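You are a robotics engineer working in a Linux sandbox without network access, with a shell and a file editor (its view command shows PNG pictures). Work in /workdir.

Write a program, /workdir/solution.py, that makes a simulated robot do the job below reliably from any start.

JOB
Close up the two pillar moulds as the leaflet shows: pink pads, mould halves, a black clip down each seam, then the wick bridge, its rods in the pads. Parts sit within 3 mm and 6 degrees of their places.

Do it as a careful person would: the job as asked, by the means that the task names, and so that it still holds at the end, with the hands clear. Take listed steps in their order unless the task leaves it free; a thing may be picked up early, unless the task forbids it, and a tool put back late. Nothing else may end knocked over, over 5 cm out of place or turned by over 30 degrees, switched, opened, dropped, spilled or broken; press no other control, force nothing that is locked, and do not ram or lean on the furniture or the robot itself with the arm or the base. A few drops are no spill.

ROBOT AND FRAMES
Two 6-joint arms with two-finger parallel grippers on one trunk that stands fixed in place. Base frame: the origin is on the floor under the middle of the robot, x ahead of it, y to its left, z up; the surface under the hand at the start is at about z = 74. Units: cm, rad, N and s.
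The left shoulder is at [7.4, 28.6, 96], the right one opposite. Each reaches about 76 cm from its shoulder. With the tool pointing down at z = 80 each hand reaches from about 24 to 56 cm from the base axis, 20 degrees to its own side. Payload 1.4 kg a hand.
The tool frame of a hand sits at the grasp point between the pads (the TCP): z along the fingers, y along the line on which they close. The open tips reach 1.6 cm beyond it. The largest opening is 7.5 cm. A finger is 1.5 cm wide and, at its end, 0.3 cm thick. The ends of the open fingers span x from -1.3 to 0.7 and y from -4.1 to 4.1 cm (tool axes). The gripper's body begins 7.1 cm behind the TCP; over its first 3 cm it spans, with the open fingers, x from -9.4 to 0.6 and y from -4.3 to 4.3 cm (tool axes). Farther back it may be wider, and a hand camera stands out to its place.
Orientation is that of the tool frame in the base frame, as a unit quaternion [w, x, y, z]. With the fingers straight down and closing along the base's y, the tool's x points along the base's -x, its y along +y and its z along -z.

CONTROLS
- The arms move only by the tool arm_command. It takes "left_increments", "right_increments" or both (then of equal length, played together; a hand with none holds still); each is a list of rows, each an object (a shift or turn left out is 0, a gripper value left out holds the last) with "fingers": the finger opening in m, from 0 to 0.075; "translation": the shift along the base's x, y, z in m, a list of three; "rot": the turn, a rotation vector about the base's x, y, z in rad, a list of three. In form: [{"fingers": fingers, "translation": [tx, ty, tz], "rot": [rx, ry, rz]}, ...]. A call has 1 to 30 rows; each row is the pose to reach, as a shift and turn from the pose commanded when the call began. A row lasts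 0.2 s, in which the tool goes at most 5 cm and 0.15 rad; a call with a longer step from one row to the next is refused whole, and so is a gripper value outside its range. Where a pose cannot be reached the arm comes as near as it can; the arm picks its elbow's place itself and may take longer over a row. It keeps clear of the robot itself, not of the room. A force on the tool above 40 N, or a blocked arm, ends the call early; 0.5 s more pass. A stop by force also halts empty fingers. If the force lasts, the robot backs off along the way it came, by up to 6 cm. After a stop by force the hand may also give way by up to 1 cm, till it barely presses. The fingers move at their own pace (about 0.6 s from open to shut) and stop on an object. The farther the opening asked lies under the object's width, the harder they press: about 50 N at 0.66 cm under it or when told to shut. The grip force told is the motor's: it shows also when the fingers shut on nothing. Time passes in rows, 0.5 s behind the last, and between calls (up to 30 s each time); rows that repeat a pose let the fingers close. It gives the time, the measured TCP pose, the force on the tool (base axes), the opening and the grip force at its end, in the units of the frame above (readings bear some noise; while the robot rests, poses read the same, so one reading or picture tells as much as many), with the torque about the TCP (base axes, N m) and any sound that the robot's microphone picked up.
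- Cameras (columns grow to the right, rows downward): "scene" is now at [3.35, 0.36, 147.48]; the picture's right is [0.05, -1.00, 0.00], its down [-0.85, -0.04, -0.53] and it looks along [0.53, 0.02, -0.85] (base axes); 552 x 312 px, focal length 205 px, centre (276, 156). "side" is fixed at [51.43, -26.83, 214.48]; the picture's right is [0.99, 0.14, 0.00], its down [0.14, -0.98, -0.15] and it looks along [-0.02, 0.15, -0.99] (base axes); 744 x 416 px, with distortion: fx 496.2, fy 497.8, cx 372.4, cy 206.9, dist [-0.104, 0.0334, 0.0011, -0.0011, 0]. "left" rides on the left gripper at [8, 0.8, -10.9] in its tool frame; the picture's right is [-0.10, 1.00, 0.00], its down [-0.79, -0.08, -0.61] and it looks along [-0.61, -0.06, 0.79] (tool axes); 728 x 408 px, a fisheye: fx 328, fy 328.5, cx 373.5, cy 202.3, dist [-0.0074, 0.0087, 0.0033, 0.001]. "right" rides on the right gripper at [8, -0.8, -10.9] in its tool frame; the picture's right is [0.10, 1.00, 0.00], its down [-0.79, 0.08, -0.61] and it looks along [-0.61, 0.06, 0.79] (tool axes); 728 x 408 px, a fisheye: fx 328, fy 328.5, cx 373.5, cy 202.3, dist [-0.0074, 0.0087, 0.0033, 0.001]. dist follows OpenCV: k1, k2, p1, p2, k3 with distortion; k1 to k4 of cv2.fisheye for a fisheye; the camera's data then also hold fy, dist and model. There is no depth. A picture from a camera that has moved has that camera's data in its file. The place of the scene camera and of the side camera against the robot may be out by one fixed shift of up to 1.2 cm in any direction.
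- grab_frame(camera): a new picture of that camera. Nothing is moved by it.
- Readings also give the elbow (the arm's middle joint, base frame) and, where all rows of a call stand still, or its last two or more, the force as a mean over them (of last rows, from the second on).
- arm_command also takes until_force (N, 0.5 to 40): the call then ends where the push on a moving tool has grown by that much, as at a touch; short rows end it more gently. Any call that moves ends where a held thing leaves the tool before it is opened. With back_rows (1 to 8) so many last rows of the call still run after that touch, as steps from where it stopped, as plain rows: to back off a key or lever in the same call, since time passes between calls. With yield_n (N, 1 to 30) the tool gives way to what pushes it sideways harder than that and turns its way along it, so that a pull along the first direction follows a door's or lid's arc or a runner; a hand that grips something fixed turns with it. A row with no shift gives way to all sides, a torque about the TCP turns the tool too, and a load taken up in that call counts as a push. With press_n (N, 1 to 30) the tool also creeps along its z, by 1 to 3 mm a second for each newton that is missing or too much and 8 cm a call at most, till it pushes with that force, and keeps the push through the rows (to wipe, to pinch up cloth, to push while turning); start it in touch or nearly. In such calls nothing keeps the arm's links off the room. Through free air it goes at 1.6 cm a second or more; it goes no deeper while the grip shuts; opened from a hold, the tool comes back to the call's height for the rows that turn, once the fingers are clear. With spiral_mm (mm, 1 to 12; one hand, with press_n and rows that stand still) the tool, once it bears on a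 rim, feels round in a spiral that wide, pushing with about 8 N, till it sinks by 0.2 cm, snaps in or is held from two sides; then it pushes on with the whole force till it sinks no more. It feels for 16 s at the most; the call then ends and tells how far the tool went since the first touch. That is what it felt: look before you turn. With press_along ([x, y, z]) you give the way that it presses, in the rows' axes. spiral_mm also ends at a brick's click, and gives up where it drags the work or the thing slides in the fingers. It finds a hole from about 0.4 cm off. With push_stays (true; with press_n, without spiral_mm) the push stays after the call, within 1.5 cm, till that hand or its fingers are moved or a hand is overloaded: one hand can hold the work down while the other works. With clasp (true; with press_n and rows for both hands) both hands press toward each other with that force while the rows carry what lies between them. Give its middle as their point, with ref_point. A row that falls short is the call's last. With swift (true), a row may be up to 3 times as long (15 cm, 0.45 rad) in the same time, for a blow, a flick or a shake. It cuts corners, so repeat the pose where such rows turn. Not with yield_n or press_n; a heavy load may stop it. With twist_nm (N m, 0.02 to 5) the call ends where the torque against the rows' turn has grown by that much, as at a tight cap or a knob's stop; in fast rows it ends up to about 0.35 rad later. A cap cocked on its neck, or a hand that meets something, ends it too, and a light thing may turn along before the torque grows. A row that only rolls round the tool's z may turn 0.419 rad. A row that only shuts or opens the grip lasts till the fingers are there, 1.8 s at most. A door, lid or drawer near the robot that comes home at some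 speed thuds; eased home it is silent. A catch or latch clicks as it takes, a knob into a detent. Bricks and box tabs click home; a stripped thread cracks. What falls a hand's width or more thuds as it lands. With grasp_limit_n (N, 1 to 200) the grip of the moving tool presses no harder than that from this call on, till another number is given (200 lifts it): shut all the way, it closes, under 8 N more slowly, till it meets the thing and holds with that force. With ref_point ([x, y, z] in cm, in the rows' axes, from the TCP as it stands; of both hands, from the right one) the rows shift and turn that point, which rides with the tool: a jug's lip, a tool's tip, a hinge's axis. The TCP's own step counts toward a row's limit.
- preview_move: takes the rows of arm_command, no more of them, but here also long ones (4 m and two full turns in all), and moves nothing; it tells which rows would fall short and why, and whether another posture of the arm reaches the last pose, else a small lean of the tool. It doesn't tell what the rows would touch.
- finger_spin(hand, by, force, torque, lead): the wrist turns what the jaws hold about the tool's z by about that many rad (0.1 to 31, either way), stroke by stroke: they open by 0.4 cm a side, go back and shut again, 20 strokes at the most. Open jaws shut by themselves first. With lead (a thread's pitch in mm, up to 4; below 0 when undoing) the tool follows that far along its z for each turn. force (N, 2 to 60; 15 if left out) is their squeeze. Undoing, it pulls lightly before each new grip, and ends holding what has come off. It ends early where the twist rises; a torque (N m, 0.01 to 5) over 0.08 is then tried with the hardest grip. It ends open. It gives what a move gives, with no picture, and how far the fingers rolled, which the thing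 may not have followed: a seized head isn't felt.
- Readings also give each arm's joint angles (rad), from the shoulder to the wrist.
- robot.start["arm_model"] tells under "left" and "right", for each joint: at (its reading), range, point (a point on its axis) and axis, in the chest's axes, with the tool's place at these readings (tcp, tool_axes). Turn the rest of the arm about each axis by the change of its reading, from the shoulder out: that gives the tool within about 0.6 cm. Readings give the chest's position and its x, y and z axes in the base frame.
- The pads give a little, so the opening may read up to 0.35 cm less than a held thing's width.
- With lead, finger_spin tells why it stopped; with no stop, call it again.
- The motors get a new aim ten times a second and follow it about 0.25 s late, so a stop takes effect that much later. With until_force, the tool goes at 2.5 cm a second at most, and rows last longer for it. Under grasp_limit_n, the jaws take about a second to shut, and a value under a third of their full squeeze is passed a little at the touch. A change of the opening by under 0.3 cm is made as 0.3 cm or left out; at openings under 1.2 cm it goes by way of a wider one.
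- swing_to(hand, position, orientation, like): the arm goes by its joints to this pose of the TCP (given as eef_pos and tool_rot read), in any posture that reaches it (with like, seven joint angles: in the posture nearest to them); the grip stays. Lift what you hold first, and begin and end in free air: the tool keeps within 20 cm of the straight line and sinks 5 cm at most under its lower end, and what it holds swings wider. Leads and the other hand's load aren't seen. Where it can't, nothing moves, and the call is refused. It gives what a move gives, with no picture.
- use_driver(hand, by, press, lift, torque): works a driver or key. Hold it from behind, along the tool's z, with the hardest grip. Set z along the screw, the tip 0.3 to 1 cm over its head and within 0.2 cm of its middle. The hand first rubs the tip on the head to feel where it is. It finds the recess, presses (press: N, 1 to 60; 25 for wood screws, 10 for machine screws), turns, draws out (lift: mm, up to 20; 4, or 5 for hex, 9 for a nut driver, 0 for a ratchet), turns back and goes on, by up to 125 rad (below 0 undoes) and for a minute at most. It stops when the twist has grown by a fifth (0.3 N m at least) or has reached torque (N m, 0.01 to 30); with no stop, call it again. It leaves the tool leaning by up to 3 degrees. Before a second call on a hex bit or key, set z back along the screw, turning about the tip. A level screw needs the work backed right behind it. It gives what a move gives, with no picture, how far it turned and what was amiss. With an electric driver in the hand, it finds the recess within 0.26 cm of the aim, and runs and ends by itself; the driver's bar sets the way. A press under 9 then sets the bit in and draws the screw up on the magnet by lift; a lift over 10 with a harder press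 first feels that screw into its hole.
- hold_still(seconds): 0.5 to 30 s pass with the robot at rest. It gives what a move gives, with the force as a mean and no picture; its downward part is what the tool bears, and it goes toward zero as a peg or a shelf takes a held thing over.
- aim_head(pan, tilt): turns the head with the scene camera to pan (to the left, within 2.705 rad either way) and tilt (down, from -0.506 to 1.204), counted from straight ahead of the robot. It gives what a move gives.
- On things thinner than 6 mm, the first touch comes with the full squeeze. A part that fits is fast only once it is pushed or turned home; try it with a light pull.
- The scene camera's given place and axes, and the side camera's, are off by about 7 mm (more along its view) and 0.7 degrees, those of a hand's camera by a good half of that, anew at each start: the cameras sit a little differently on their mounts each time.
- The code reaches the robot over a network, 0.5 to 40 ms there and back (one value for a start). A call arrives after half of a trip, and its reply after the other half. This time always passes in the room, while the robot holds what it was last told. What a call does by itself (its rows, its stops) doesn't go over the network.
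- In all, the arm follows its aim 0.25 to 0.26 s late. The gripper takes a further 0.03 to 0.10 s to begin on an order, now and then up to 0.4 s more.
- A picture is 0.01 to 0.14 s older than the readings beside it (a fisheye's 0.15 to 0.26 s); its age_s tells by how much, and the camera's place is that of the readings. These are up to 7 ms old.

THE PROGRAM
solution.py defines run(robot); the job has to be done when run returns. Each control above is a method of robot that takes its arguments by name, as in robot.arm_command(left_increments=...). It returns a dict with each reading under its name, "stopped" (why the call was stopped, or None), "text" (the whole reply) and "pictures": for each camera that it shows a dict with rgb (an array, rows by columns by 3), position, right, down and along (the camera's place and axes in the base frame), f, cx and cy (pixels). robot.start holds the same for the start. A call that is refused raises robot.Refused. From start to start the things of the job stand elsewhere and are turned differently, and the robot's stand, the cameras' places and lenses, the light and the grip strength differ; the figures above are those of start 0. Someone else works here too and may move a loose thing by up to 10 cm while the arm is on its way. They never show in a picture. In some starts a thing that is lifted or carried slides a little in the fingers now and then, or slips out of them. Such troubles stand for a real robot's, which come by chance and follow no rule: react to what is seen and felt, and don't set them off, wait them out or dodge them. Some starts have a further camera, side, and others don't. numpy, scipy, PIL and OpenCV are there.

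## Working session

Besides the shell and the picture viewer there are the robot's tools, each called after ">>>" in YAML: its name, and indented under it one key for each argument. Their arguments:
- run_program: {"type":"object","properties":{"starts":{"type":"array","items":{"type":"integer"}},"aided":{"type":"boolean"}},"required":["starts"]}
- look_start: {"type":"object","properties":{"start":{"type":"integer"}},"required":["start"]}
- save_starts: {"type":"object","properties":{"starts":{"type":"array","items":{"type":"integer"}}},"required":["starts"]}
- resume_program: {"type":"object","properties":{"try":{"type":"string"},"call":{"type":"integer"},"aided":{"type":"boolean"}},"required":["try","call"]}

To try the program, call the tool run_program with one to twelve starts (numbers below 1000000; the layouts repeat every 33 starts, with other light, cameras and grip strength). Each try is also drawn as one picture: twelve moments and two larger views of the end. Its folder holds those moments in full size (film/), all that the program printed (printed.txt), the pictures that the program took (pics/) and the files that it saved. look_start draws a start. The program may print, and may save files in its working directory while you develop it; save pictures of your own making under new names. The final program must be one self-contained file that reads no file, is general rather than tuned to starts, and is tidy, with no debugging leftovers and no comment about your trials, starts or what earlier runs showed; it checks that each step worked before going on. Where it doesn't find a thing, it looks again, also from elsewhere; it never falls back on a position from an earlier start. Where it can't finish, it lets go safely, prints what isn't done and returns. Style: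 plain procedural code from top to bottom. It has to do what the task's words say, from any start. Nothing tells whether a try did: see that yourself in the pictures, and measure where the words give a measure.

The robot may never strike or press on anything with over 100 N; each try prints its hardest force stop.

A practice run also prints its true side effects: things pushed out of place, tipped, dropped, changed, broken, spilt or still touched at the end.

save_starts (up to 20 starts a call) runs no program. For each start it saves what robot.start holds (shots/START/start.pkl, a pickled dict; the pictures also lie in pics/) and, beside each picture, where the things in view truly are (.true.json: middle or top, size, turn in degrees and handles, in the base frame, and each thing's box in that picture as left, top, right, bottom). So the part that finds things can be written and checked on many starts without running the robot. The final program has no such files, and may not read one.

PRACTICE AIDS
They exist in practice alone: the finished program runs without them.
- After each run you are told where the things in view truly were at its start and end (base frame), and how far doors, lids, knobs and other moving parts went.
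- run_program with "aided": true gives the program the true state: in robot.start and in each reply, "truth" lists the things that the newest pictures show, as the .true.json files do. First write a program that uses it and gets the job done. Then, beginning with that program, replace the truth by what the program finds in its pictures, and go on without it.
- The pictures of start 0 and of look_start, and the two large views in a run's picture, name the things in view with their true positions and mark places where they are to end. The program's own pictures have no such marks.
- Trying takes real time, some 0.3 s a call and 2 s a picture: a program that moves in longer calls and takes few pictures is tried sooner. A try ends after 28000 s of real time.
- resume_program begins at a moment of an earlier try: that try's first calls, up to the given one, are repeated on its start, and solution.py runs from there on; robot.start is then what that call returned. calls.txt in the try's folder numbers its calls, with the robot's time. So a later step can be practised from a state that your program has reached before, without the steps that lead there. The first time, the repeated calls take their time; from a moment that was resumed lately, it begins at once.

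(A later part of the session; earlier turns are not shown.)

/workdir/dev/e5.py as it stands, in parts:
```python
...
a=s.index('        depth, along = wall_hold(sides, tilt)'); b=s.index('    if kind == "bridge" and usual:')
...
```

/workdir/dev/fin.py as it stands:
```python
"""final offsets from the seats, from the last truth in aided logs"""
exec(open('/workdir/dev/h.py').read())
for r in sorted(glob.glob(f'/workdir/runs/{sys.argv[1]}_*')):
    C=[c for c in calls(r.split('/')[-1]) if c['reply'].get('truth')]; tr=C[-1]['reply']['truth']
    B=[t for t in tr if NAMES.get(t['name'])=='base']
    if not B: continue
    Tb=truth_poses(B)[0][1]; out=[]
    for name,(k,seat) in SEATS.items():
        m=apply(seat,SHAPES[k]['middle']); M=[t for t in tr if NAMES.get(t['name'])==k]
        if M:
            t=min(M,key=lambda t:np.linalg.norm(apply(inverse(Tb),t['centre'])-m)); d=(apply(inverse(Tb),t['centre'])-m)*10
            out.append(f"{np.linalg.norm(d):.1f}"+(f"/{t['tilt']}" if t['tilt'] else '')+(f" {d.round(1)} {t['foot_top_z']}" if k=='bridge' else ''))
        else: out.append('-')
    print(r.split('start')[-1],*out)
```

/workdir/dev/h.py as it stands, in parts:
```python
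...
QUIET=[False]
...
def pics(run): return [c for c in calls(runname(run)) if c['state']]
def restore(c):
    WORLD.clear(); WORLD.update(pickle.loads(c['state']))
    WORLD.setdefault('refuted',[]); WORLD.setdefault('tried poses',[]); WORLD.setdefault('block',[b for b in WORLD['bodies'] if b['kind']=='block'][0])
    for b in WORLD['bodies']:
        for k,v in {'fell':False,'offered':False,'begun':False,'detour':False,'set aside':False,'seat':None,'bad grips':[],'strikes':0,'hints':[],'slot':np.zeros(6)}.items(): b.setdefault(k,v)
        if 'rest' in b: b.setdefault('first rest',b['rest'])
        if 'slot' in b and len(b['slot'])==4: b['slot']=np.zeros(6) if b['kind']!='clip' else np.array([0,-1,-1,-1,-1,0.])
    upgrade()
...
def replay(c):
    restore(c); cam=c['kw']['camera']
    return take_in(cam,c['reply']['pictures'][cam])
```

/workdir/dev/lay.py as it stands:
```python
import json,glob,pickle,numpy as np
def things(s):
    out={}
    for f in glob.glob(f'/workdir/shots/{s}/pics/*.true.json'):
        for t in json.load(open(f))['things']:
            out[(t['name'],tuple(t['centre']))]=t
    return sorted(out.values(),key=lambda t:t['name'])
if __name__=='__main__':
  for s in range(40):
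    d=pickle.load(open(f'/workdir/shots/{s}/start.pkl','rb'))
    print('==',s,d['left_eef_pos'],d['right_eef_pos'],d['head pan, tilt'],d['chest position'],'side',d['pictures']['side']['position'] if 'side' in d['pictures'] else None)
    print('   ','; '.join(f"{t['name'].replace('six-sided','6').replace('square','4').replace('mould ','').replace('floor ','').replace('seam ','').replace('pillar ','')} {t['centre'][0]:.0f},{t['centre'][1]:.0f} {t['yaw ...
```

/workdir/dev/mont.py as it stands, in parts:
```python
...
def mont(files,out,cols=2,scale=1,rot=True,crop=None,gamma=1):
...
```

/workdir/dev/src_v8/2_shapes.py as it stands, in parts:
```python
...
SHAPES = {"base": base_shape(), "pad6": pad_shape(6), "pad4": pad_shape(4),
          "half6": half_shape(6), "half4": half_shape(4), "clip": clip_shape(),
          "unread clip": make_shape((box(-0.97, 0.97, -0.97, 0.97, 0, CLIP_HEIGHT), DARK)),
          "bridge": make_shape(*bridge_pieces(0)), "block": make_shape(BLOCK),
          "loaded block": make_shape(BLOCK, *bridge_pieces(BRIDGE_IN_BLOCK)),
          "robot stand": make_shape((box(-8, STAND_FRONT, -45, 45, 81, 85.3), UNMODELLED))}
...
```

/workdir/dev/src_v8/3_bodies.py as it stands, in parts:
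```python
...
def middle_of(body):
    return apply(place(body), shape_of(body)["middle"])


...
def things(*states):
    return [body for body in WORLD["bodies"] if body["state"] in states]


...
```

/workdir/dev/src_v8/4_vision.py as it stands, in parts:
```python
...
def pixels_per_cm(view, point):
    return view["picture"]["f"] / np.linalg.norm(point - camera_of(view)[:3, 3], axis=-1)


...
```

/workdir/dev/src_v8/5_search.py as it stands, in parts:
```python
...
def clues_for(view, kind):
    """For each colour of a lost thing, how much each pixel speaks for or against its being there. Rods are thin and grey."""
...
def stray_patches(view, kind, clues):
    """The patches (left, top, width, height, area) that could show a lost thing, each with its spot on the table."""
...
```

>>> run_program:
  starts: [33,41,56,2,5,6,9,11,14,15,20,22]
  aided: true

```text
start 33: the program ran to its end; ended at 612 s after 400 calls; force stops 0; side effects: none; picture: runs/016_start33/film.png
truly, at the start (base frame, cm): pillar mould base middle [34.8, -3.9, 75.2], turned -94.0 degrees; six-sided floor pad middle [50.8, -1.4, 75.2], turned -18.0 degrees; six-sided mould half middle [51.0, 13.5, 78.5], turned -123.0 degrees; six-sided mould half middle [70.0, 23.0, 78.5], turned -162.0 degrees; square floor pad middle [48.0, -43.8, 75.2], turned -21.0 degrees; square mould half middle [50.9, -11.7, 78.5], turned -39.0 degrees; square mould half middle [51.3, -21.0, 78.5], turned 156.0 degrees; seam clip middle [35.2, -27.4, 76.2], turned 19.0 degrees; seam clip middle [37.1, -31.6, 76.2], turned 72.0 degrees; seam clip middle [53.5, -27.4, 76.2], turned 117.0 degrees; seam clip middle [62.4, -33.7, 76.2], turned 99.0 degrees; wick bridge middle [47.2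, 30.7, 79.7], turned -20.0 degrees; rod block middle [47.1, 30.6, 76.0], turned -20.0 degrees
truly, at the end (base frame, cm): pillar mould base middle [34.8, -3.9, 75.2], turned -94.0 degrees; six-sided floor pad middle [35.3, 2.8, 76.2], turned 27.0 degrees; six-sided mould half middle [36.5, 2.8, 80.1], turned -93.0 degrees; six-sided mould half middle [34.0, 2.9, 80.1], turned 87.0 degrees; square floor pad middle [34.3, -10.8, 76.2], turned -94.0 degrees; square mould half middle [36.0, -10.8, 80.1], turned -94.0 degrees; square mould half middle [32.7, -10.6, 80.1], turned 86.0 degrees; seam clip middle [34.7, -5.9, 82.8], turned 86.0 degrees; seam clip middle [35.0, -2.0, 82.8], turned -93.0 degrees; seam clip middle [35.6, 7.6, 82.8], turned 86.0 degrees; seam clip middle [34.1, -15.5, 82.8], turned -94.0 degrees; wick bridge middle [34.8, -4.0, 81.2], turned -94.0 degrees; rod block middle [47.1, 30.6, 76.0], turned -20.0 degrees
Both moulds are closed up.

start 41: the program ran to its end; ended at 674 s after 456 calls; force stops 0; side effects: none; picture: runs/016_start41/film.png
truly, at the start (base frame, cm): pillar mould base middle [48.6, 6.1, 75.2], turned -172.0 degrees; six-sided floor pad middle [53.7, 27.7, 75.2], turned 179.0 degrees; six-sided mould half middle [71.4, 16.6, 78.5], turned -67.0 degrees; six-sided mould half middle [48.0, 20.3, 78.5], turned 161.0 degrees; square floor pad middle [42.5, -11.4, 75.2], turned 179.0 degrees; square mould half middle [56.4, -20.6, 78.5], turned 3.0 degrees; square mould half middle [68.1, -1.6, 78.5], turned 108.0 degrees; seam clip middle [47.3, -5.5, 76.2], turned -100.0 degrees; seam clip middle [60.4, -9.9, 76.2], turned 23.0 degrees; seam clip middle [42.7, -19.5, 76.2], turned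 -151.0 degrees; seam clip middle [56.1, -35.3, 76.2], turned -78.0 degrees; wick bridge middle [54.6, 48.8, 79.7], turned 7.0 degrees; rod block middle [54.6, 48.7, 76.0], turned 7.0 degrees
truly, at the end (base frame, cm): pillar mould base middle [48.6, 6.1, 75.2], turned -172.0 degrees; six-sided floor pad middle [55.3, 7.0, 76.2], turned -112.0 degrees; six-sided mould half middle [55.1, 8.3, 80.1], turned 7.0 degrees; six-sided mould half middle [55.4, 5.8, 80.1], turned -173.0 degrees; square floor pad middle [41.9, 5.1, 76.2], turned -172.0 degrees; square mould half middle [41.6, 6.7, 80.1], turned 8.0 degrees; square mould half middle [42.1, 3.5, 80.1], turned -172.0 degrees; seam clip middle [50.4, 6.5, 82.8], turned -173.0 degrees; seam clip middle [46.7, 5.7, 82.8], turned 8.0 degrees; seam clip middle [60.1, 7.6, 82.8], turned 7.0 degrees; seam clip middle [37.1, 4.4, 82.8], turned -172.0 degrees; wick bridge middle [48.7, 6.0, 81.2], turned 8.0 degrees; rod block middle [54.5, 48.6, 76.0], turned 7.0 degrees
rear square half: the hand meets something
Both moulds are closed up.

start 56: the program ran to its end; ended at 679 s after 429 calls; force stops 0; side effects: none; picture: runs/016_start56/film.png
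truly, at the start (base frame, cm): pillar mould base middle [41.7, 3.6, 75.2], turned -93.0 degrees; six-sided floor pad middle [29.5, 0.1, 75.2], turned 154.0 degrees; six-sided mould half middle [54.5, -6.3, 78.5], turned -94.0 degrees; six-sided mould half middle [54.7, 11.0, 78.5], turned 32.0 degrees; square floor pad middle [40.4, -15.4, 75.2], turned 93.0 degrees; square mould half middle [32.1, -27.7, 78.5], turned 109.0 degrees; square mould half middle [52.0, -15.5, 78.5], turned 17.0 degrees; seam clip middle [34.7, -19.2, 76.2], turned -69.0 degrees; seam clip middle [30.7, -13.8, 76.2], turned -128.0 degrees; seam clip middle [60.4, -4.3, 76.2], turned -179.0 degrees; seam clip middle [53.9, -32.9, 76.2], turned 123.0 degrees; wick bridge middle [38.0, 40.9, 79.7], turned -25.0 degrees; rod block middle [37.9, 40.8, 76.0], turned -25.0 degrees
truly, at the end (base frame, cm): pillar mould base middle [41.7, 3.6, 75.2], turned -93.0 degrees; six-sided floor pad middle [42.0, 10.4, 76.2], turned 27.0 degrees; six-sided mould half middle [43.3, 10.4, 80.1], turned -92.0 degrees; six-sided mould half middle [40.8, 10.4, 80.1], turned 88.0 degrees; square floor pad middle [41.4, -3.2, 76.2], turned 177.0 degrees; square mould half middle [39.8, -3.1, 80.1], turned 88.0 degrees; square mould half middle [43.0, -3.2, 80.1], turned -92.0 degrees; seam clip middle [42.2, 15.2, 82.8], turned 88.0 degrees; seam clip middle [41.6, 1.6, 82.8], turned 88.0 degrees; seam clip middle [41.9, 5.6, 82.8], turned -93.0 degrees; seam clip middle [41.3, -8.0, 82.8], turned -92.0 degrees; wick bridge middle [41.7, 3.6, 81.2], turned -92.0 degrees; rod block middle [37.9, 40.8, 76.0], turned -25.0 degrees
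rear six-sided half: the part is not to be seen between the fingers
rear six-sided half: the part is not to be seen between the fingers
Both moulds are closed up.

start 2: the program ran to its end; ended at 802 s after 478 calls; force stops 0; side effects: none; picture: runs/016_start2/film.png
truly, at the start (base frame, cm): pillar mould base middle [40.4, -0.3, 75.2], turned 22.0 degrees; six-sided floor pad middle [34.2, 18.9, 75.2], turned 99.0 degrees; six-sided mould half middle [49.3, 18.8, 78.5], turned -23.0 degrees; six-sided mould half middle [59.8, 22.3, 78.5], turned -60.0 degrees; square floor pad middle [41.1, -29.1, 75.2], turned -9.0 degrees; square mould half middle [52.1, -16.5, 78.5], turned 5.0 degrees; square mould half middle [40.6, -16.6, 78.5], turned 168.0 degrees; seam clip middle [34.5, -23.3, 76.2], turned 40.0 degrees; seam clip middle [53.3, -28.1, 76.2], turned 85.0 degrees; seam clip middle [48.8, -23.3, 76.2], turned 178.0 degrees; seam clip middle [27.8, -23.4, 76.2], turned -34.0 degrees; wick bridge middle [43.1, 36.3, 79.7], turned 0.0 degrees; rod block middle [43.1, 36.1, 76.0], turned 0.0 degrees
truly, at the end (base frame, cm): pillar mould base middle [40.4, -0.3, 75.2], turned 22.0 degrees; six-sided floor pad middle [34.1, -2.8, 76.2], turned -98.0 degrees; six-sided mould half middle [33.6, -1.6, 80.1], turned 21.0 degrees; six-sided mould half middle [34.5, -4.0, 80.1], turned -159.0 degrees; square floor pad middle [46.7, 2.2, 76.2], turned 112.0 degrees; square mould half middle [47.3, 0.7, 80.1], turned -158.0 degrees; square mould half middle [46.1, 3.8, 80.1], turned 22.0 degrees; seam clip middle [38.5, -1.1, 82.8], turned 16.0 degrees; seam clip middle [51.2, 4.0, 82.8], turned 22.0 degrees; seam clip middle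 [29.5, -4.6, 82.8], turned -158.0 degrees; seam clip middle [42.2, 0.4, 82.8], turned -158.0 degrees; wick bridge middle [40.4, -0.3, 81.2], turned -158.0 degrees; rod block middle [43.0, 36.1, 76.0], turned 0.0 degrees
six-sided pad: FORCED drop of pad6
six-sided pad: the part slipped out of the fingers
rear square half: the hand meets something
wick bridge: FORCED drop of bridge
wick bridge: the part slipped out of the fingers
wick bridge: it doesn't sit right
Both moulds are closed up.

start 5: the program ran to its end; ended at 695 s after 411 calls; force stops 0; side effects: none; picture: runs/016_start5/film.png
truly, at the start (base frame, cm): pillar mould base middle [37.3, 1.4, 75.2], turned 72.0 degrees; six-sided floor pad middle [23.0, 7.7, 75.2], turned -34.0 degrees; six-sided mould half middle [38.3, 23.3, 78.5], turned -115.0 degrees; six-sided mould half middle [53.8, 20.0, 78.5], turned -41.0 degrees; square floor pad middle [22.5, -7.1, 75.2], turned 124.0 degrees; square mould half middle [50.3, -39.8, 78.5], turned -102.0 degrees; square mould half middle [53.7, -10.0, 78.5], turned -55.0 degrees; seam clip middle [50.5, -28.6, 76.2], turned 55.0 degrees; seam clip middle [22.0, -28.4, 76.2], turned -45.0 degrees; seam clip middle [53.2, -23.5, 76.2], turned -140.0 degrees; seam clip middle [37.2, -45.7, 76.2], turned 3.0 degrees; wick bridge middle [42.6, 36.8, 79.7], turned 0.0 degrees; rod block middle [42.6, 36.7, 76.0], turned 0.0 degrees; leaflet middle [71.0, -2.6, 87.3], turned -91.0 degrees
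truly, at the end (base frame, cm): pillar mould base middle [37.3, 1.4, 75.2], turned 72.0 degrees; six-sided floor pad middle [35.2, -5.0, 76.2], turned -168.0 degrees; six-sided mould half middle [34.0, -4.7, 80.1], turned 72.0 degrees; six-sided mould half middle [36.3, -5.4, 80.1], turned -108.0 degrees; square floor pad middle [39.4, 7.9, 76.2], turned 72.0 degrees; square mould half middle [41.0, 7.3, 80.1], turned -108.0 degrees; square mould half middle [37.9, 8.4, 80.1], turned 72.0 degrees; seam clip middle [36.7, -0.4, 82.8], turned 72.0 degrees; seam clip middle [33.8, -9.6, 82.8], turned -108.0 degrees; seam clip middle [38.0, 3.3, 82.8], turned -108.0 degrees; seam clip middle [41.0, 12.5, 82.8], turned 72.0 degrees; wick bridge middle [37.3, 1.4, 81.2], turned -108.0 degrees; rod block middle [42.6, 36.7, 76.0], turned 0.0 degrees
square pad: something has been moved
square pad: something has been moved
square pad: FORCED drop of pad4
square pad: the part slipped out of the fingers
six-sided mould's inner clip: FORCED drop of clip
six-sided mould's inner clip: the part slipped out of the fingers
six-sided mould's inner clip: something has been moved
Both moulds are closed up.

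start 6: the program ran to its end; ended at 895 s after 529 calls; force stops 0; side effects: none; picture: runs/016_start6/film.png
truly, at the start (base frame, cm): pillar mould base middle [46.8, 10.6, 75.2], turned 3.0 degrees; six-sided floor pad middle [39.0, 25.5, 75.2], turned 55.0 degrees; six-sided mould half middle [38.4, 39.9, 78.5], turned -144.0 degrees; six-sided mould half middle [61.8, 26.6, 78.5], turned 35.0 degrees; square floor pad middle [61.7, -22.2, 75.2], turned -86.0 degrees; square mould half middle [35.1, -13.4, 78.5], turned 53.0 degrees; square mould half middle [55.3, -13.6, 78.5], turned 0.0 degrees; seam clip middle [44.8, -42.2, 76.2], turned 111.0 degrees; seam clip middle [46.3, -8.4, 76.2], turned -82.0 degrees; seam clip middle [40.3, -29.6, 76.2], turned 146.0 degrees; seam clip middle [32.6, -24.2, 76.2], turned 8.0 degrees; wick bridge middle [54.0, 47.3, 79.7], turned -4.0 degrees; rod block middle [54.0, 47.1, 76.0], turned -4.0 degrees
truly, at the end (base frame, cm): pillar mould base middle [46.8, 10.6, 75.2], turned 3.0 degrees; six-sided floor pad middle [40.0, 10.3, 76.2], turned 123.0 degrees; six-sided mould half middle [39.9, 11.5, 80.1], turned 3.0 degrees; six-sided mould half middle [40.1, 9.0, 80.1], turned -177.0 degrees; square floor pad middle [53.5, 11.0, 76.2], turned -87.0 degrees; square mould half middle [53.7, 9.3, 80.1], turned -177.0 degrees; square mould half middle [53.5, 12.6, 80.1], turned 3.0 degrees; seam clip middle [58.5, 11.2, 82.8], turned 3.0 degrees; seam clip middle [44.8, 10.4, 82.8], turned 3.0 degrees; seam clip middle [35.2, 10.0, 82.8], turned -177.0 degrees; seam clip middle [48.7, 10.7, 82.8], turned -177.0 degrees; wick bridge middle [46.7, 10.6, 81.2], turned -177.0 degrees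; rod block middle [53.9, 47.1, 76.0], turned -4.0 degrees
rear six-sided half: FORCED drop of half6
rear six-sided half: the part slipped out of the fingers
wick bridge: FORCED drop of bridge
wick bridge: the part slipped out of the fingers
Both moulds are closed up.

start 9: the program ran to its end; ended at 991 s after 538 calls; force stops 0; side effects: none; picture: runs/016_start9/film.png
truly, at the start (base frame, cm): pillar mould base middle [37.7, 5.9, 75.2], turned -83.0 degrees; six-sided floor pad middle [52.4, 39.3, 75.2], turned 32.0 degrees; six-sided mould half middle [34.7, 54.6, 78.5], turned -55.0 degrees; six-sided mould half middle [36.3, 27.0, 78.5], turned -24.0 degrees; square floor pad middle [24.8, -12.8, 75.2], turned -98.0 degrees; square mould half middle [52.4, 18.6, 78.5], turned -147.0 degrees; square mould half middle [25.3, -30.2, 78.5], turned 99.0 degrees; seam clip middle [34.2, -42.0, 76.2], turned -2.0 degrees; seam clip middle [49.8, -5.3, 76.2], turned -52.0 degrees; seam clip middle [45.7, -31.8, 76.2], turned -69.0 degrees; seam clip middle [38.6, -14.5, 76.2], turned -129.0 degrees; wick bridge middle [29.7, 40.2, 79.7], turned 12.0 degrees; rod block middle [29.7, 40.1, 76.0], turned 12.0 degrees
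truly, at the end (base frame, cm): pillar mould base middle [37.7, 5.9, 75.2], turned -83.0 degrees; six-sided floor pad middle [36.8, 12.6, 76.2], turned -83.0 degrees; six-sided mould half middle [35.6, 12.5, 80.1], turned 97.0 degrees; six-sided mould half middle [38.1, 12.8, 80.1], turned -83.0 degrees; square floor pad middle [38.6, -0.9, 76.2], turned -173.0 degrees; square mould half middle [40.2, -0.7, 80.1], turned 97.0 degrees; square mould half middle [37.0, -1.1, 80.1], turned 97.0 degrees; seam clip middle [39.2, -5.7, 82.8], turned -83.0 degrees; seam clip middle [37.4, 7.9, 82.8], turned -84.0 degrees; seam clip middle [36.3, 17.5, 82.8], turned 97.0 degrees; seam clip middle [38.0, 3.8, 82.8], turned 97.0 degrees; wick bridge middle [37.7, 5.8, 81.2], turned -83.0 degrees; rod block middle [29.7, 40.1, 76.0], turned 12.0 degrees
rear square half: FORCED drop of half4
rear square half: the part slipped out of the fingers
six-sided mould's inner clip: FORCED drop of clip
six-sided mould's inner clip: the part slipped out of the fingers
six-sided mould's inner clip: something has been moved
Both moulds are closed up.

start 11: the program ran to its end; ended at 88 s after 43 calls; force stops 0; side effects: none; picture: runs/016_start11/film.png
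truly, at the start (base frame, cm): pillar mould base middle [37.3, -3.3, 75.2], turned -82.0 degrees; six-sided floor pad middle [24.2, 19.4, 75.2], turned 22.0 degrees; six-sided mould half middle [21.2, 0.4, 78.5], turned 35.0 degrees; six-sided mould half middle [37.1, 19.5, 78.5], turned -167.0 degrees; square floor pad middle [44.0, -23.6, 75.2], turned 139.0 degrees; square mould half middle [23.9, -22.7, 78.5], turned 70.0 degrees; square mould half middle [46.8, -43.6, 78.5], turned -163.0 degrees; seam clip middle [18.0, -29.0, 76.2], turned -83.0 degrees; seam clip middle [26.8, -34.3, 76.2], turned 156.0 degrees; seam clip middle [32.5, -24.2, 76.2], turned -35.0 degrees; seam clip middle [52.9, -29.1, 76.2], turned -69.0 degrees; wick bridge middle [43.5, 38.0, 79.7], turned -32.0 degrees; leaflet middle [64.9, 2.1, 87.3], turned -84.0 degrees; yellow square pillar middle [69.0, -34.0, 77.6], turned -39.0 degrees; rod block middle [43.4, 37.9, 76.0], turned -32.0 degrees
truly, at the end (base frame, cm): pillar mould base middle [37.3, -3.3, 75.2], turned -82.0 degrees; six-sided floor pad middle [17.4, 14.8, 75.2], turned 110.0 degrees; six-sided mould half middle [21.2, 0.4, 78.5], turned 35.0 degrees; six-sided mould half middle [37.1, 19.5, 78.5], turned -167.0 degrees; square floor pad middle [44.0, -23.6, 75.2], turned 139.0 degrees; square mould half middle [23.9, -22.7, 78.5], turned 70.0 degrees; square mould half middle [46.8, -43.6, 78.5], turned -163.0 degrees; seam clip middle [18.0, -29.0, 76.2], turned -83.0 degrees; seam clip middle [26.8, -34.3, 76.2], turned 156.0 degrees; seam clip middle [32.5, -24.2, 76.2], turned -35.0 degrees; seam clip middle [52.9, -29.1, 76.2], turned -69.0 degrees; wick bridge middle [43.5, 38.0, 79.7], turned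 -32.0 degrees; rod block middle [43.4, 37.9, 76.0], turned -32.0 degrees; leaflet middle [64.9, 2.1, 87.3], turned -84.0 degrees
six-sided pad: FORCED drop of pad6
six-sided pad: the part slipped out of the fingers
peer_at
    choices.append((worth.max(), hand, poses[worth.argmax()]))
                    ~~~~~~~~~^^
    return umr_maximum(a, axis, None, out, keepdims, initial, where)
ValueError: zero-size array to reduction operation maximum which has no identity

start 14: the program ran to its end; ended at 897 s after 480 calls; force stops 0; side effects: none; picture: runs/016_start14/film.png
truly, at the start (base frame, cm): pillar mould base middle [35.0, 7.3, 75.2], turned 131.0 degrees; six-sided floor pad middle [27.1, 26.0, 75.2], turned 60.0 degrees; six-sided mould half middle [52.7, 9.3, 78.5], turned -112.0 degrees; six-sided mould half middle [50.5, 31.9, 78.5], turned 121.0 degrees; square floor pad middle [53.0, -17.4, 75.2], turned 160.0 degrees; square mould half middle [36.1, -15.9, 78.5], turned 36.0 degrees; square mould half middle [24.2, -25.3, 78.5], turned 164.0 degrees; seam clip middle [51.3, -4.7, 76.2], turned 115.0 degrees; seam clip middle [45.1, -31.7, 76.2], turned -6.0 degrees; seam clip middle [50.9, 1.0, 76.2], turned -175.0 degrees; seam clip middle [36.9, -22.8, 76.2], turned 166.0 degrees; wick bridge middle [44.1, 41.6, 79.7], turned -2.0 degrees; rod block middle [44.1, 41.5, 76.0], turned -2.0 degrees; leaflet middle [68.8, 3.5, 87.3], turned -91.0 degrees
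truly, at the end (base frame, cm): pillar mould base middle [35.0, 7.3, 75.2], turned 131.0 degrees; six-sided floor pad middle [39.5, 2.2, 76.2], turned 71.0 degrees; six-sided mould half middle [38.6, 1.4, 80.1], turned 131.0 degrees; six-sided mould half middle [40.5, 3.0, 80.1], turned -49.0 degrees; square floor pad middle [30.5, 12.4, 76.2], turned 131.0 degrees; square mould half middle [29.3, 11.3, 80.1], turned 131.0 degrees; square mould half middle [31.7, 13.5, 80.1], turned -49.0 degrees; seam clip middle [36.3, 5.8, 82.8], turned 131.0 degrees; seam clip middle [27.3, 16.0, 82.8], turned 132.0 degrees; seam clip middle [33.7, 8.8, 82.8], turned -48.0 degrees; seam clip middle [42.7, -1.5, 82.8], turned -51.0 degrees; wick bridge middle [35.0, 7.3, 81.2], turned -49.0 degrees; rod block middle [44.1, 41.4, 76.0], turned -2.0 degrees
square pad: something has been moved
six-sided mould's inner clip: FORCED drop of clip
six-sided mould's inner clip: the part slipped out of the fingers
six-sided mould's inner clip: no grip reaches it
wick bridge: FORCED drop of bridge
wick bridge: the part slipped out of the fingers
Both moulds are closed up.

start 15: the program ran to its end; ended at 975 s after 509 calls; force stops 0; side effects: none; picture: runs/016_start15/film.png
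truly, at the start (base frame, cm): pillar mould base middle [33.5, -5.5, 75.2], turned -97.0 degrees; six-sided floor pad middle [47.0, 21.8, 75.2], turned -173.0 degrees; six-sided mould half middle [54.6, 7.1, 78.5], turned 74.0 degrees; six-sided mould half middle [36.5, 23.3, 78.5], turned 166.0 degrees; square floor pad middle [47.3, 9.2, 75.2], turned -7.0 degrees; square mould half middle [59.4, -30.9, 78.5], turned -24.0 degrees; square mould half middle [38.5, -33.7, 78.5], turned -178.0 degrees; seam clip middle [26.5, -50.5, 76.2], turned -134.0 degrees; seam clip middle [28.2, -30.8, 76.2], turned 8.0 degrees; seam clip middle [55.5, -5.9, 76.2], turned 61.0 degrees; seam clip middle [42.5, -22.6, 76.2], turned -68.0 degrees; wick bridge middle [41.3, 35.1, 79.7], turned 25.0 degrees; rod block middle [41.4, 35.0, 76.0], turned 25.0 degrees
truly, at the end (base frame, cm): pillar mould base middle [33.5, -5.5, 75.2], turned -97.0 degrees; six-sided floor pad middle [34.3, 1.2, 76.2], turned 83.0 degrees; six-sided mould half middle [35.6, 1.0, 80.1], turned -98.0 degrees; six-sided mould half middle [33.1, 1.4, 80.1], turned 82.0 degrees; square floor pad middle [32.6, -12.3, 76.2], turned 173.0 degrees; square mould half middle [31.0, -12.1, 80.1], turned 83.0 degrees; square mould half middle [34.2, -12.5, 80.1], turned 83.0 degrees; seam clip middle [35.1, 6.0, 82.8], turned 82.0 degrees; seam clip middle [33.3, -7.6, 82.8], turned 83.0 degrees; seam clip middle [33.8, -3.5, 82.8], turned -98.0 degrees; seam clip middle [32.1, -17.1, 82.8], turned -97.0 degrees; wick bridge middle [33.5, -5.6, 81.2], turned -97.0 degrees; rod block middle [41.3, 35.0, 76.0], turned 25.0 degrees
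rear six-sided half: FORCED drop of half6
rear six-sided half: the part slipped out of the fingers
rear square half: FORCED drop of half4
rear square half: the part slipped out of the fingers
rear square half: the hand meets something
rear square half: the hand meets something
rear square half: the hand meets something
Both moulds are closed up.

start 20: the program ran to its end; ended at 824 s after 424 calls; force stops 0; side effects: none; picture: runs/016_start20/film.png
truly, at the start (base frame, cm): pillar mould base middle [40.8, -9.3, 75.2], turned -93.0 degrees; six-sided floor pad middle [26.1, -19.9, 75.2], turned -136.0 degrees; six-sided mould half middle [53.5, -2.3, 78.5], turned -120.0 degrees; six-sided mould half middle [52.1, 15.1, 78.5], turned 6.0 degrees; square floor pad middle [55.0, -46.9, 75.2], turned 118.0 degrees; square mould half middle [32.8, -34.3, 78.5], turned -115.0 degrees; square mould half middle [51.1, -20.4, 78.5], turned 93.0 degrees; seam clip middle [24.8, -43.6, 76.2], turned -33.0 degrees; seam clip middle [26.4, -32.2, 76.2], turned -23.0 degrees; seam clip middle [41.2, -33.8, 76.2], turned -163.0 degrees; seam clip middle [22.9, -48.9, 76.2], turned 61.0 degrees; wick bridge middle [46.4, 27.5, 79.7], turned 12.0 degrees; rod block middle [46.4, 27.4, 76.0], turned 12.0 degrees
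truly, at the end (base frame, cm): pillar mould base middle [40.8, -9.3, 75.2], turned -93.0 degrees; six-sided floor pad middle [41.1, -2.5, 76.2], turned 27.0 degrees; six-sided mould half middle [42.4, -2.6, 80.1], turned -93.0 degrees; six-sided mould half middle [39.8, -2.4, 80.1], turned 87.0 degrees; square floor pad middle [40.4, -16.2, 76.2], turned 177.0 degrees; square mould half middle [38.8, -16.1, 80.1], turned 87.0 degrees; square mould half middle [42.1, -16.2, 80.1], turned 87.0 degrees; seam clip middle [24.8, -43.6, 76.2], turned -33.0 degrees; seam clip middle [34.6, -47.2, 75.0], turned -74.0 degrees; seam clip middle [41.2, -33.8, 76.2], turned -163.0 degrees; seam clip middle [22.9, -48.9, 76.2], turned 61.0 degrees; wick bridge middle [46.4, 27.5, 79.7], turned 12.0 degrees; rod block middle [46.4, 27.4, 76.0], turned 12.0 degrees
square pad: FORCED drop of pad4
square pad: the part slipped out of the fingers
rear square half: FORCED drop of half4
rear square half: the part slipped out of the fingers
rear square half: the hand meets something
front six-sided half: it doesn't sit right
front six-sided half: the hand meets something
six-sided mould's inner clip: FORCED drop of clip
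six-sided mould's inner clip: the part slipped out of the fingers
peer_at
    choices.append((worth.max(), hand, poses[worth.argmax()]))
                    ~~~~~~~~~^^
    return umr_maximum(a, axis, None, out, keepdims, initial, where)
ValueError: zero-size array to reduction operation maximum which has no identity

start 22: the program ran to its end; ended at 1187 s after 585 calls; force stops 0; side effects: none; picture: runs/016_start22/film.png
truly, at the start (base frame, cm): pillar mould base middle [31.6, 5.9, 75.2], turned 96.0 degrees; six-sided floor pad middle [24.9, 31.2, 75.2], turned 26.0 degrees; six-sided mould half middle [39.4, 31.3, 78.5], turned -28.0 degrees; six-sided mould half middle [52.3, 4.9, 78.5], turned 101.0 degrees; square floor pad middle [44.9, 1.7, 75.2], turned -94.0 degrees; square mould half middle [55.6, -18.7, 78.5], turned 142.0 degrees; square mould half middle [30.7, -20.3, 78.5], turned 32.0 degrees; seam clip middle [45.3, -12.3, 76.2], turned 94.0 degrees; seam clip middle [20.6, -12.0, 76.2], turned -15.0 degrees; seam clip middle [44.7, -29.7, 76.2], turned 74.0 degrees; seam clip middle [53.6, -39.6, 76.2], turned 51.0 degrees; wick bridge middle [34.1, 43.6, 79.7], turned 23.0 degrees; rod block middle [34.2, 43.5, 76.0], turned 23.0 degrees
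truly, at the end (base frame, cm): pillar mould base middle [31.6, 5.9, 75.2], turned 96.0 degrees; six-sided floor pad middle [32.4, -0.9, 76.2], turned -24.0 degrees; six-sided mould half middle [33.6, -0.8, 80.1], turned -84.0 degrees; six-sided mould half middle [31.1, -1.1, 80.1], turned 96.0 degrees; square floor pad middle [30.9, 12.6, 76.2], turned 6.0 degrees; square mould half middle [32.5, 12.8, 80.1], turned -83.0 degrees; square mould half middle [29.2, 12.4, 80.1], turned 96.0 degrees; seam clip middle [31.4, 7.8, 82.8], turned -83.0 degrees; seam clip middle [31.9, 3.8, 82.8], turned 96.0 degrees; seam clip middle [32.9, -5.7, 82.8], turned -84.0 degrees; seam clip middle [30.3, 17.3, 82.8], turned 97.0 degrees; wick bridge middle [31.6, 5.9, 81.2], turned 97.0 degrees; rod block middle [34.0, 43.7, 76.0], turned 22.0 degrees
six-sided pad: FORCED drop of pad6
six-sided pad: the part slipped out of the fingers
six-sided mould's inner clip: FORCED drop of clip
six-sided mould's inner clip: the part slipped out of the fingers
six-sided mould's inner clip: no grip reaches it
wick bridge: stopped in row 5 (left hand): the held thing left the tool; the commanded pose is now the measured one
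wick bridge: the part slipped out of the fingers
wick bridge: FORCED drop of bridge
wick bridge: the part slipped out of the fingers
Both moulds are closed up.
```

```bash
cd /workdir/dev; export OMP_NUM_THREADS=1; cat ev.sh; python fin.py 016 | cut -c1-200; for s in 11 20; do echo == $s; grep -n -A14 "FORCED" ../runs/016_start$s/trace.txt | tail -16 | cut -c1-170; tail -22 ../runs/016_start$s/trace.txt | grep -v "^    " | cut -c1-170; done
```

```text
# ev.sh RUN:start : main events | awk "!s[\$0]++"
grep "SETBACK\|plan .* \(loose\|stored\)\|forget\|unseated\|resync\|lagging\|set aside\|blocked" /workdir/runs/${1/:/_start}/trace.txt | awk -v a=${2:-0} -v b=${3:-9999} '{n=substr($1,2)+0; if(n>=a&&n<=b)print}' | sed 's/  */ /g; s/np.float64//g; s/ t[0-9]*\]/]/' | uniq | cut -c1-120 | awk "!s[\$0]++"
11 221.3/180 147.7 159.8 205.6 143.1 178.9 242.4 206.7 332.1 131.6 417.9/2 [-400.4  118.9  -14.5] [74.6, 84.9]
14 0.7 0.7 0.9 0.8 1.0 0.6 0.2 0.2 1.0 1.1 0.5 [-0.  -0.   0.5] [76.1, 86.4]
15 0.8 1.0 1.1 0.9/180 0.0 0.9 0.6 1.2 1.9 0.9 1.1 [1.  0.1 0.5] [76.1, 86.4]
2 0.7 0.7 1.0 0.6 0.6 0.5 0.7 0.7 1.5 0.6 0.5 [-0.   0.   0.5] [76.1, 86.4]
20 0.8 1.3 0.3 0.5/180 1.3 1.0 273.1 234.6 366.8 145.4 372.5/2 [-370.4   36.7  -14.5] [74.6, 84.9]
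22 1.1 0.8 1.1 1.3 0.9 0.3 1.4 0.9 1.1 1.6 0.5 [0.  0.  0.5] [76.1, 86.4]
33 1.0 1.3 0.1 0.7 0.8 0.3 1.1 0.4 0.7 1.1 1.1 [1.  0.1 0.5] [76.1, 86.4]
41 0.8 0.8 1.1 0.6 0.7 0.7 2.2 1.5 1.2 0.9 1.5 [-0.9  1.1  0.5] [76.1, 86.4]
5 0.8 0.6 0.3 0.5 0.9 1.0 1.0 0.8 0.9 1.3 0.5 [0.  0.  0.5] [76.1, 86.4]
56 0.8 0.8 0.7 0.9 0.6 0.7 1.0 0.1 1.1 2.1 0.5 [-0.   0.   0.5] [76.1, 86.4]
6 0.8 1.1 0.5 0.3 0.3 0.5 1.0 1.0 0.2 1.2 1.1 [-1.   0.1  0.5] [76.1, 86.4]
9 1.0 1.0 0.0 0.9/180 0.4 0.9 0.6 1.3 0.9 1.2 1.1 [ 1.  -0.1  0.5] [76.1, 86.4]
== 11
40:[18 p6 t35] SETBACK FORCED drop of pad6
41-[18 p6 t35] JOB six-sided pad
42-[18 p6 t35] SETBACK the part slipped out of the fingers
43-[18 p6 t35] JOB six-sided pad
44-[21 p7 t41] search half6 0.25 [0. 0. 0.]
45-[21 p7 t41] search unread clip 0.65 [ 18.4 -28.6  74. ]
46-[21 p7 t41] stripe 21 [0. 0. 0. 0. 0. 0.] [0. 0. 0. 0. 0. 0.]
47-[21 p7 t41] stripe 23 [0. 0. 0. 0. 0. 0.] [0. 0. 0. 0. 0. 0.]
48-[23 p8 t43] search half6 0.25 [0. 0. 0.]
49-[23 p8 t43] search unread clip 0.48 [20.3 -0.1 74. ]
50-[23 p8 t43] stripe 23 [0. 0. 0. 0. 0. 0.] [0. 0. 0. 0. 0. 0.]
51-[25 p9 t46] search half6 0.25 [0. 0. 0.]
52-[25 p9 t46] search unread clip 0.59 [ 18.7 -28.8  74. ]
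53-[25 p9 t46] stripe 21 [0. 0. 0. 0. 0. 0.] [0. 0. 0. 0. 0. 0.]
54-[25 p9 t46] stripe 23 [0. 0. 0. 0. 0. 0.] [0. 0. 0. 0. 0. 0.]
  File "solution.py", line 2135, in run
  File "solution.py", line 2123, in attempt
  File "solution.py", line 2092, in work_on
  File "solution.py", line 1735, in look_for
  File "solution.py", line 1707, in make_out
  File "solution.py", line 1694, in peer_at
ValueError: zero-size array to reduction operation maximum which has no identity

[43 p17 t88] END cpu 17.03786829
== 20
--
387:[372 p147 t642] SETBACK FORCED drop of clip
388-[372 p147 t642] JOB six-sided mould's inner clip
389-[372 p147 t642] SETBACK the part slipped out of the fingers
390-[372 p147 t642] JOB six-sided mould's inner clip
391-[375 p148 t646] stripe 21 [0. 0. 0. 0. 0. 0.] [-1. -1.  0.  0.  0.  0.]
392-[375 p148 t646] stripe 22 [0. 0. 0. 0. 0. 0.] [ 3. -1. -1. -1. -1.  0.]
393-[375 p148 t646] stripe 23 [0. 0. 0. 0. 0. 0.] [ 0.  0. -1. -1.  0.  0.]
394-[381 p150 t663] stripe 21 [-1.  0.  0.  0.  0.  0.] [-1. -1.  0.  0.  0.  0.]
395-[387 p152 t679] cover unread clip 0.295 9 0.18 [38.  -6.1 76.5] [-0.48  0.75 -0.46]
396-[387 p152 t679] cover unread clip 0.294 8 0.28 [38.1 -6.3 76.6] [ 0.47 -0.75  0.45]
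397-[387 p152 t679] cover unread clip 0.294 7 0.11 [38.1 -6.3 76.6] [-0.47  0.75 -0.47]
398-[387 p152 t679] cover unread clip 0.293 6 0.2 [37.9 -6.  76.3] [ 0.48 -0.75  0.45]
399-[387 p152 t679] cover unread clip 0.293 9 0.19 [38.  -6.  76.6] [ 0.48 -0.75  0.44]
400-[387 p152 t679] cover unread clip 0.293 8 0.2 [37.9 -6.1 76.5] [-0.48  0.75 -0.45]
401-[387 p152 t679] cover unread clip 0.293 5 0.47 [37.5 -5.8 76.2] [-0.49  0.75 -0.45]
  File "solution.py", line 2135, in run
  File "solution.py", line 2123, in attempt
  File "solution.py", line 2092, in work_on
  File "solution.py", line 1735, in look_for
  File "solution.py", line 1707, in make_out
  File "solution.py", line 1694, in peer_at
ValueError: zero-size array to reduction operation maximum which has no identity

[424 p165 t824] END cpu 188.984277692
```

```bash
cd /workdir/dev; export OMP_NUM_THREADS=1; cat rp.py; grep "cover\|search" ../runs/016_start20/trace.txt | sed -n '14,$p' | awk '!s[$1]++' | cut -c1-150; python - <<'E'
exec(open('/workdir/dev/h.py').read())
for r,a in(('016:11',7),('016:20',148)):
  P=pics(r)
  for i,c in enumerate(P[a:],a):
    cam=c['kw']['camera']; p=c['reply']['pictures'][cam]; restore(c)
    print(r,i,cam,np.round(p['position']),np.round(p['along'],1),[(b['kind'],np.round(b['hints'])[...,:2].tolist() if b['hints'] else [],middle_of(b).round()) for b in things('lost')] if i in(10,149) else '')
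E
```

```text
exec(open('/workdir/dev/h.py').read())
import argparse
a=argparse.ArgumentParser(); a.add_argument('run'); a.add_argument('i',type=int,nargs='+'); a.add_argument('-c',type=int,default=2); a.add_argument('-s',type=float,default=1.2); a.add_argument('--crop',type=int,nargs=4); a.add_argument('-r',action='store_true'); a.add_argument('-v',action='store_true'); a.add_argument('-g',type=float,default=0.7); a.add_argument('-z',action='store_true')
a=a.parse_args(); P=pics(a.run); ims=[]; QUIET[0]=not a.v
if a.z: a.crop=[215,130,495,408]
for i in a.i:
    view=replay(P[i]); im=draw(view,a.s,a.g)
    if a.v: print(i,' '.join(f"{b['kind']}{b['number']}:{b['seen']}/{b['agrees']:.2f}/{b['creases']:.2f}" for b in solids() if b['seen']))
    if a.r:
        im=cv2.resize((255*(view['picture']['rgb'][:,:,::-1]/255.)**a.g).astype(np.uint8),None,fx=a.s,fy=a.s,interpolation=cv2.INTER_CUBIC)
        if P[i]['kw']['camera']!='scene': im=im[::-1,::-1]
    if a.crop: c=[int(v*a.s) for v in a.crop]; im=im[c[1]:c[3],c[0]:c[2]]
    im=im.copy(); cv2.putText(im,str(i),(4,16),0,0.55,(0,255,255),1,cv2.LINE_AA); ims.append(im)
mont(ims,'/workdir/v/a.png',a.c,1,False)
[51 p19 t87] cover pad4 0.972 74 0.96 [ 54.1 -42.2  75.4] [-0.    0.03 -1.  ]
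[149 p58 t280] cover half4 0.942 154 1.01 [ 58.7 -16.5  75.5] [ 1.   -0.02 -0.  ]
[387 p152 t679] cover unread clip 0.295 9 0.18 [38.  -6.1 76.5] [-0.48  0.75 -0.46]
[397 p156 t713] cover unread clip 0.486 16 0.05 [40.9 -2.5 83.4] [-0.75  0.51  0.41]
[409 p160 t757] cover unread clip 0.515 38 0.26 [40.1 -2.5 84.1] [ 0.16 -0.7   0.7 ]
[421 p164 t801] cover unread clip 0.255 14 0.76 [44.3 -3.6 76.3] [-0.35 -0.77  0.54]
016:11 7 scene [  3.  -0. 148.] [ 0.5 -0.  -0.8] 
016:11 8 scene [  3.   4. 148.] [ 0.5  0.2 -0.8] 
016:11 9 scene [  3.  -4. 148.] [ 0.5 -0.2 -0.8] 
016:11 10 left [ 14.  39. 110.] [ 0.6  0.5 -0.6] [('pad6', [[20.0, 16.0], [83.0, 13.0]], array([37.,  4., 82.])), ('half6', [[23.0, -0.0], [74.0, 45.0], [75.0, -46.0]], array([0., 1., 4.])), ('unread clip', [[22.0, -0.0], [26.0, 3.0], [34.0, 2.0]], array([0., 0., 2.]))]
016:11 11 left [ 14.  39. 110.] [ 0.6  0.5 -0.6] 
016:11 12 right [ 26.  -7. 106.] [ 0.3  0.4 -0.9] 
016:11 13 left [ 40. -17. 103.] [-0.6 -0.3 -0.7] 
016:11 14 right [ 26. -39. 106.] [ 0.4  0.2 -0.9] 
016:11 15 right [ 46. -29. 106.] [ 0.4  0.2 -0.9] 
016:11 16 right [ 30. -11. 106.] [ 0.3  0.4 -0.9] 
016:11 17 right [ 38.  -9. 105.] [-0.6  0.2 -0.8] 
016:20 148 scene [  3.  -0. 148.] [ 0.5  0.  -0.8] 
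016:20 149 right [ 28. -25. 106.] [ 0.3  0.4 -0.9] [('unread clip', [[39.0, -13.0], [40.0, -2.0], [44.0, -3.0]], array([ 37., -16.,  90.]))]
016:20 150 left [ 42.   0. 102.] [-0.2 -0.5 -0.9] 
016:20 151 right [ 42. -22. 101.] [-0.1  0.6 -0.8] 
016:20 152 right [ 31. -11. 102.] [ 0.4  0.3 -0.9] 
016:20 153 right [ 30. -13. 106.] [ 0.2  0.4 -0.9] 
016:20 154 left [ 39.   8. 101.] [-0.1 -0.6 -0.8] 
016:20 155 right [ 39. -16. 101.] [-0.1  0.6 -0.8] 
016:20 156 right [ 30. -10. 102.] [ 0.2  0.4 -0.9] 
016:20 157 right [ 33. -14. 106.] [ 0.2  0.4 -0.9] 
016:20 158 left [ 45.   7. 102.] [-0.2 -0.5 -0.9] 
016:20 159 right [ 45. -16. 101.] [-0.1  0.6 -0.8] 
016:20 160 right [ 36. -10. 101.] [ 0.2  0.4 -0.9] 
016:20 161 right [ 26. -27. 106.] [ 0.2  0.4 -0.9] 
016:20 162 left [ 36.  -1. 102.] [ 0.  -0.5 -0.9] 
016:20 163 right [ 42. -33.  99.] [-0.1  0.6 -0.8] 
016:20 164 right [ 32. -17. 102.] [ 0.2  0.4 -0.9] 
016:20 165 right [ 37. -34. 106.] [-0.5  0.  -0.9] 
```

```bash
cd /workdir/dev; export OMP_NUM_THREADS=1; python - <<'E'
exec(open('/workdir/dev/h.py').read())
QUIET[0]=True; ims=[]
for r,ii,kind in(('016:11',(10,12,13),'pad6'),('016:20',(148,149,165),'unread clip')):
  P=pics(r)
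  for i in ii:
    view=replay(P[i]); cl=clues_for(view,kind); im=(255*(view['picture']['rgb'][:,:,::-1]/255.)**.7).astype(np.uint8).copy()
    im[cl[SHAPES[kind]['colours'][0]]>0.1]=(0,0,255)
    ps=stray_patches(view,kind,cl)
    for p,s in ps: cv2.rectangle(im,tuple(p[:2]),tuple(p[:2]+p[2:4]),(0,255,0),1)
    print(r,i,[(s[:2].round().tolist(),round(p[4]/(SHAPES[kind]['radius']*pixels_per_cm(view,s))**2,2)) for p,s in ps])
    ims.append(cv2.resize(im if P[i]['kw']['camera']=='scene' else im[::-1,::-1],(728,408)))
mont(ims,'/workdir/v/a.png',2,1,False)
E
```

```text
016:11 10 [([79.0, 39.0], np.float64(0.47))]
016:11 12 []
016:11 13 [([17.0, 15.0], np.float64(2.74))]
016:20 148 [([85.0, -52.0], np.float64(0.6)), ([80.0, 4.0], np.float64(0.46)), ([74.0, -45.0], np.float64(1.14)), ([74.0, 43.0], np.float64(0.47)), ([72.0, -13.0], np.float64(1.08)), ([73.0, -24.0], np.float64(1.32)), ([71.0, 33.0], np.float64(0.31)), ([70.0, -23.0], np.float64(1.31)), ([44.0, -3.0], np.float64(0.69)), ([40.0, -2.0], np.float64(1.48)), ([39.0, -13.0], np.float64(1.53)), ([34.0, -46.0], np.float64(2.44))]
016:20 149 [([76.0, -23.0], np.float64(2.35)), ([72.0, -23.0], np.float64(1.96)), ([74.0, -12.0], np.float64(2.0)), ([17.0, -16.0], np.float64(6.42)), ([34.0, -13.0], np.float64(0.14)), ([41.0, -10.0], np.float64(0.25)), ([44.0, -3.0], np.float64(0.19)), ([37.0, -3.0], np.float64(0.1))]
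016:20 165 [([13.0, 4.0], np.float64(0.12)), ([35.0, -46.0], np.float64(1.78)), ([13.0, -27.0], np.float64(0.17)), ([13.0, -34.0], np.float64(0.33)), ([13.0, -41.0], np.float64(0.3)), ([35.0, -72.0], np.float64(0.15))]
```

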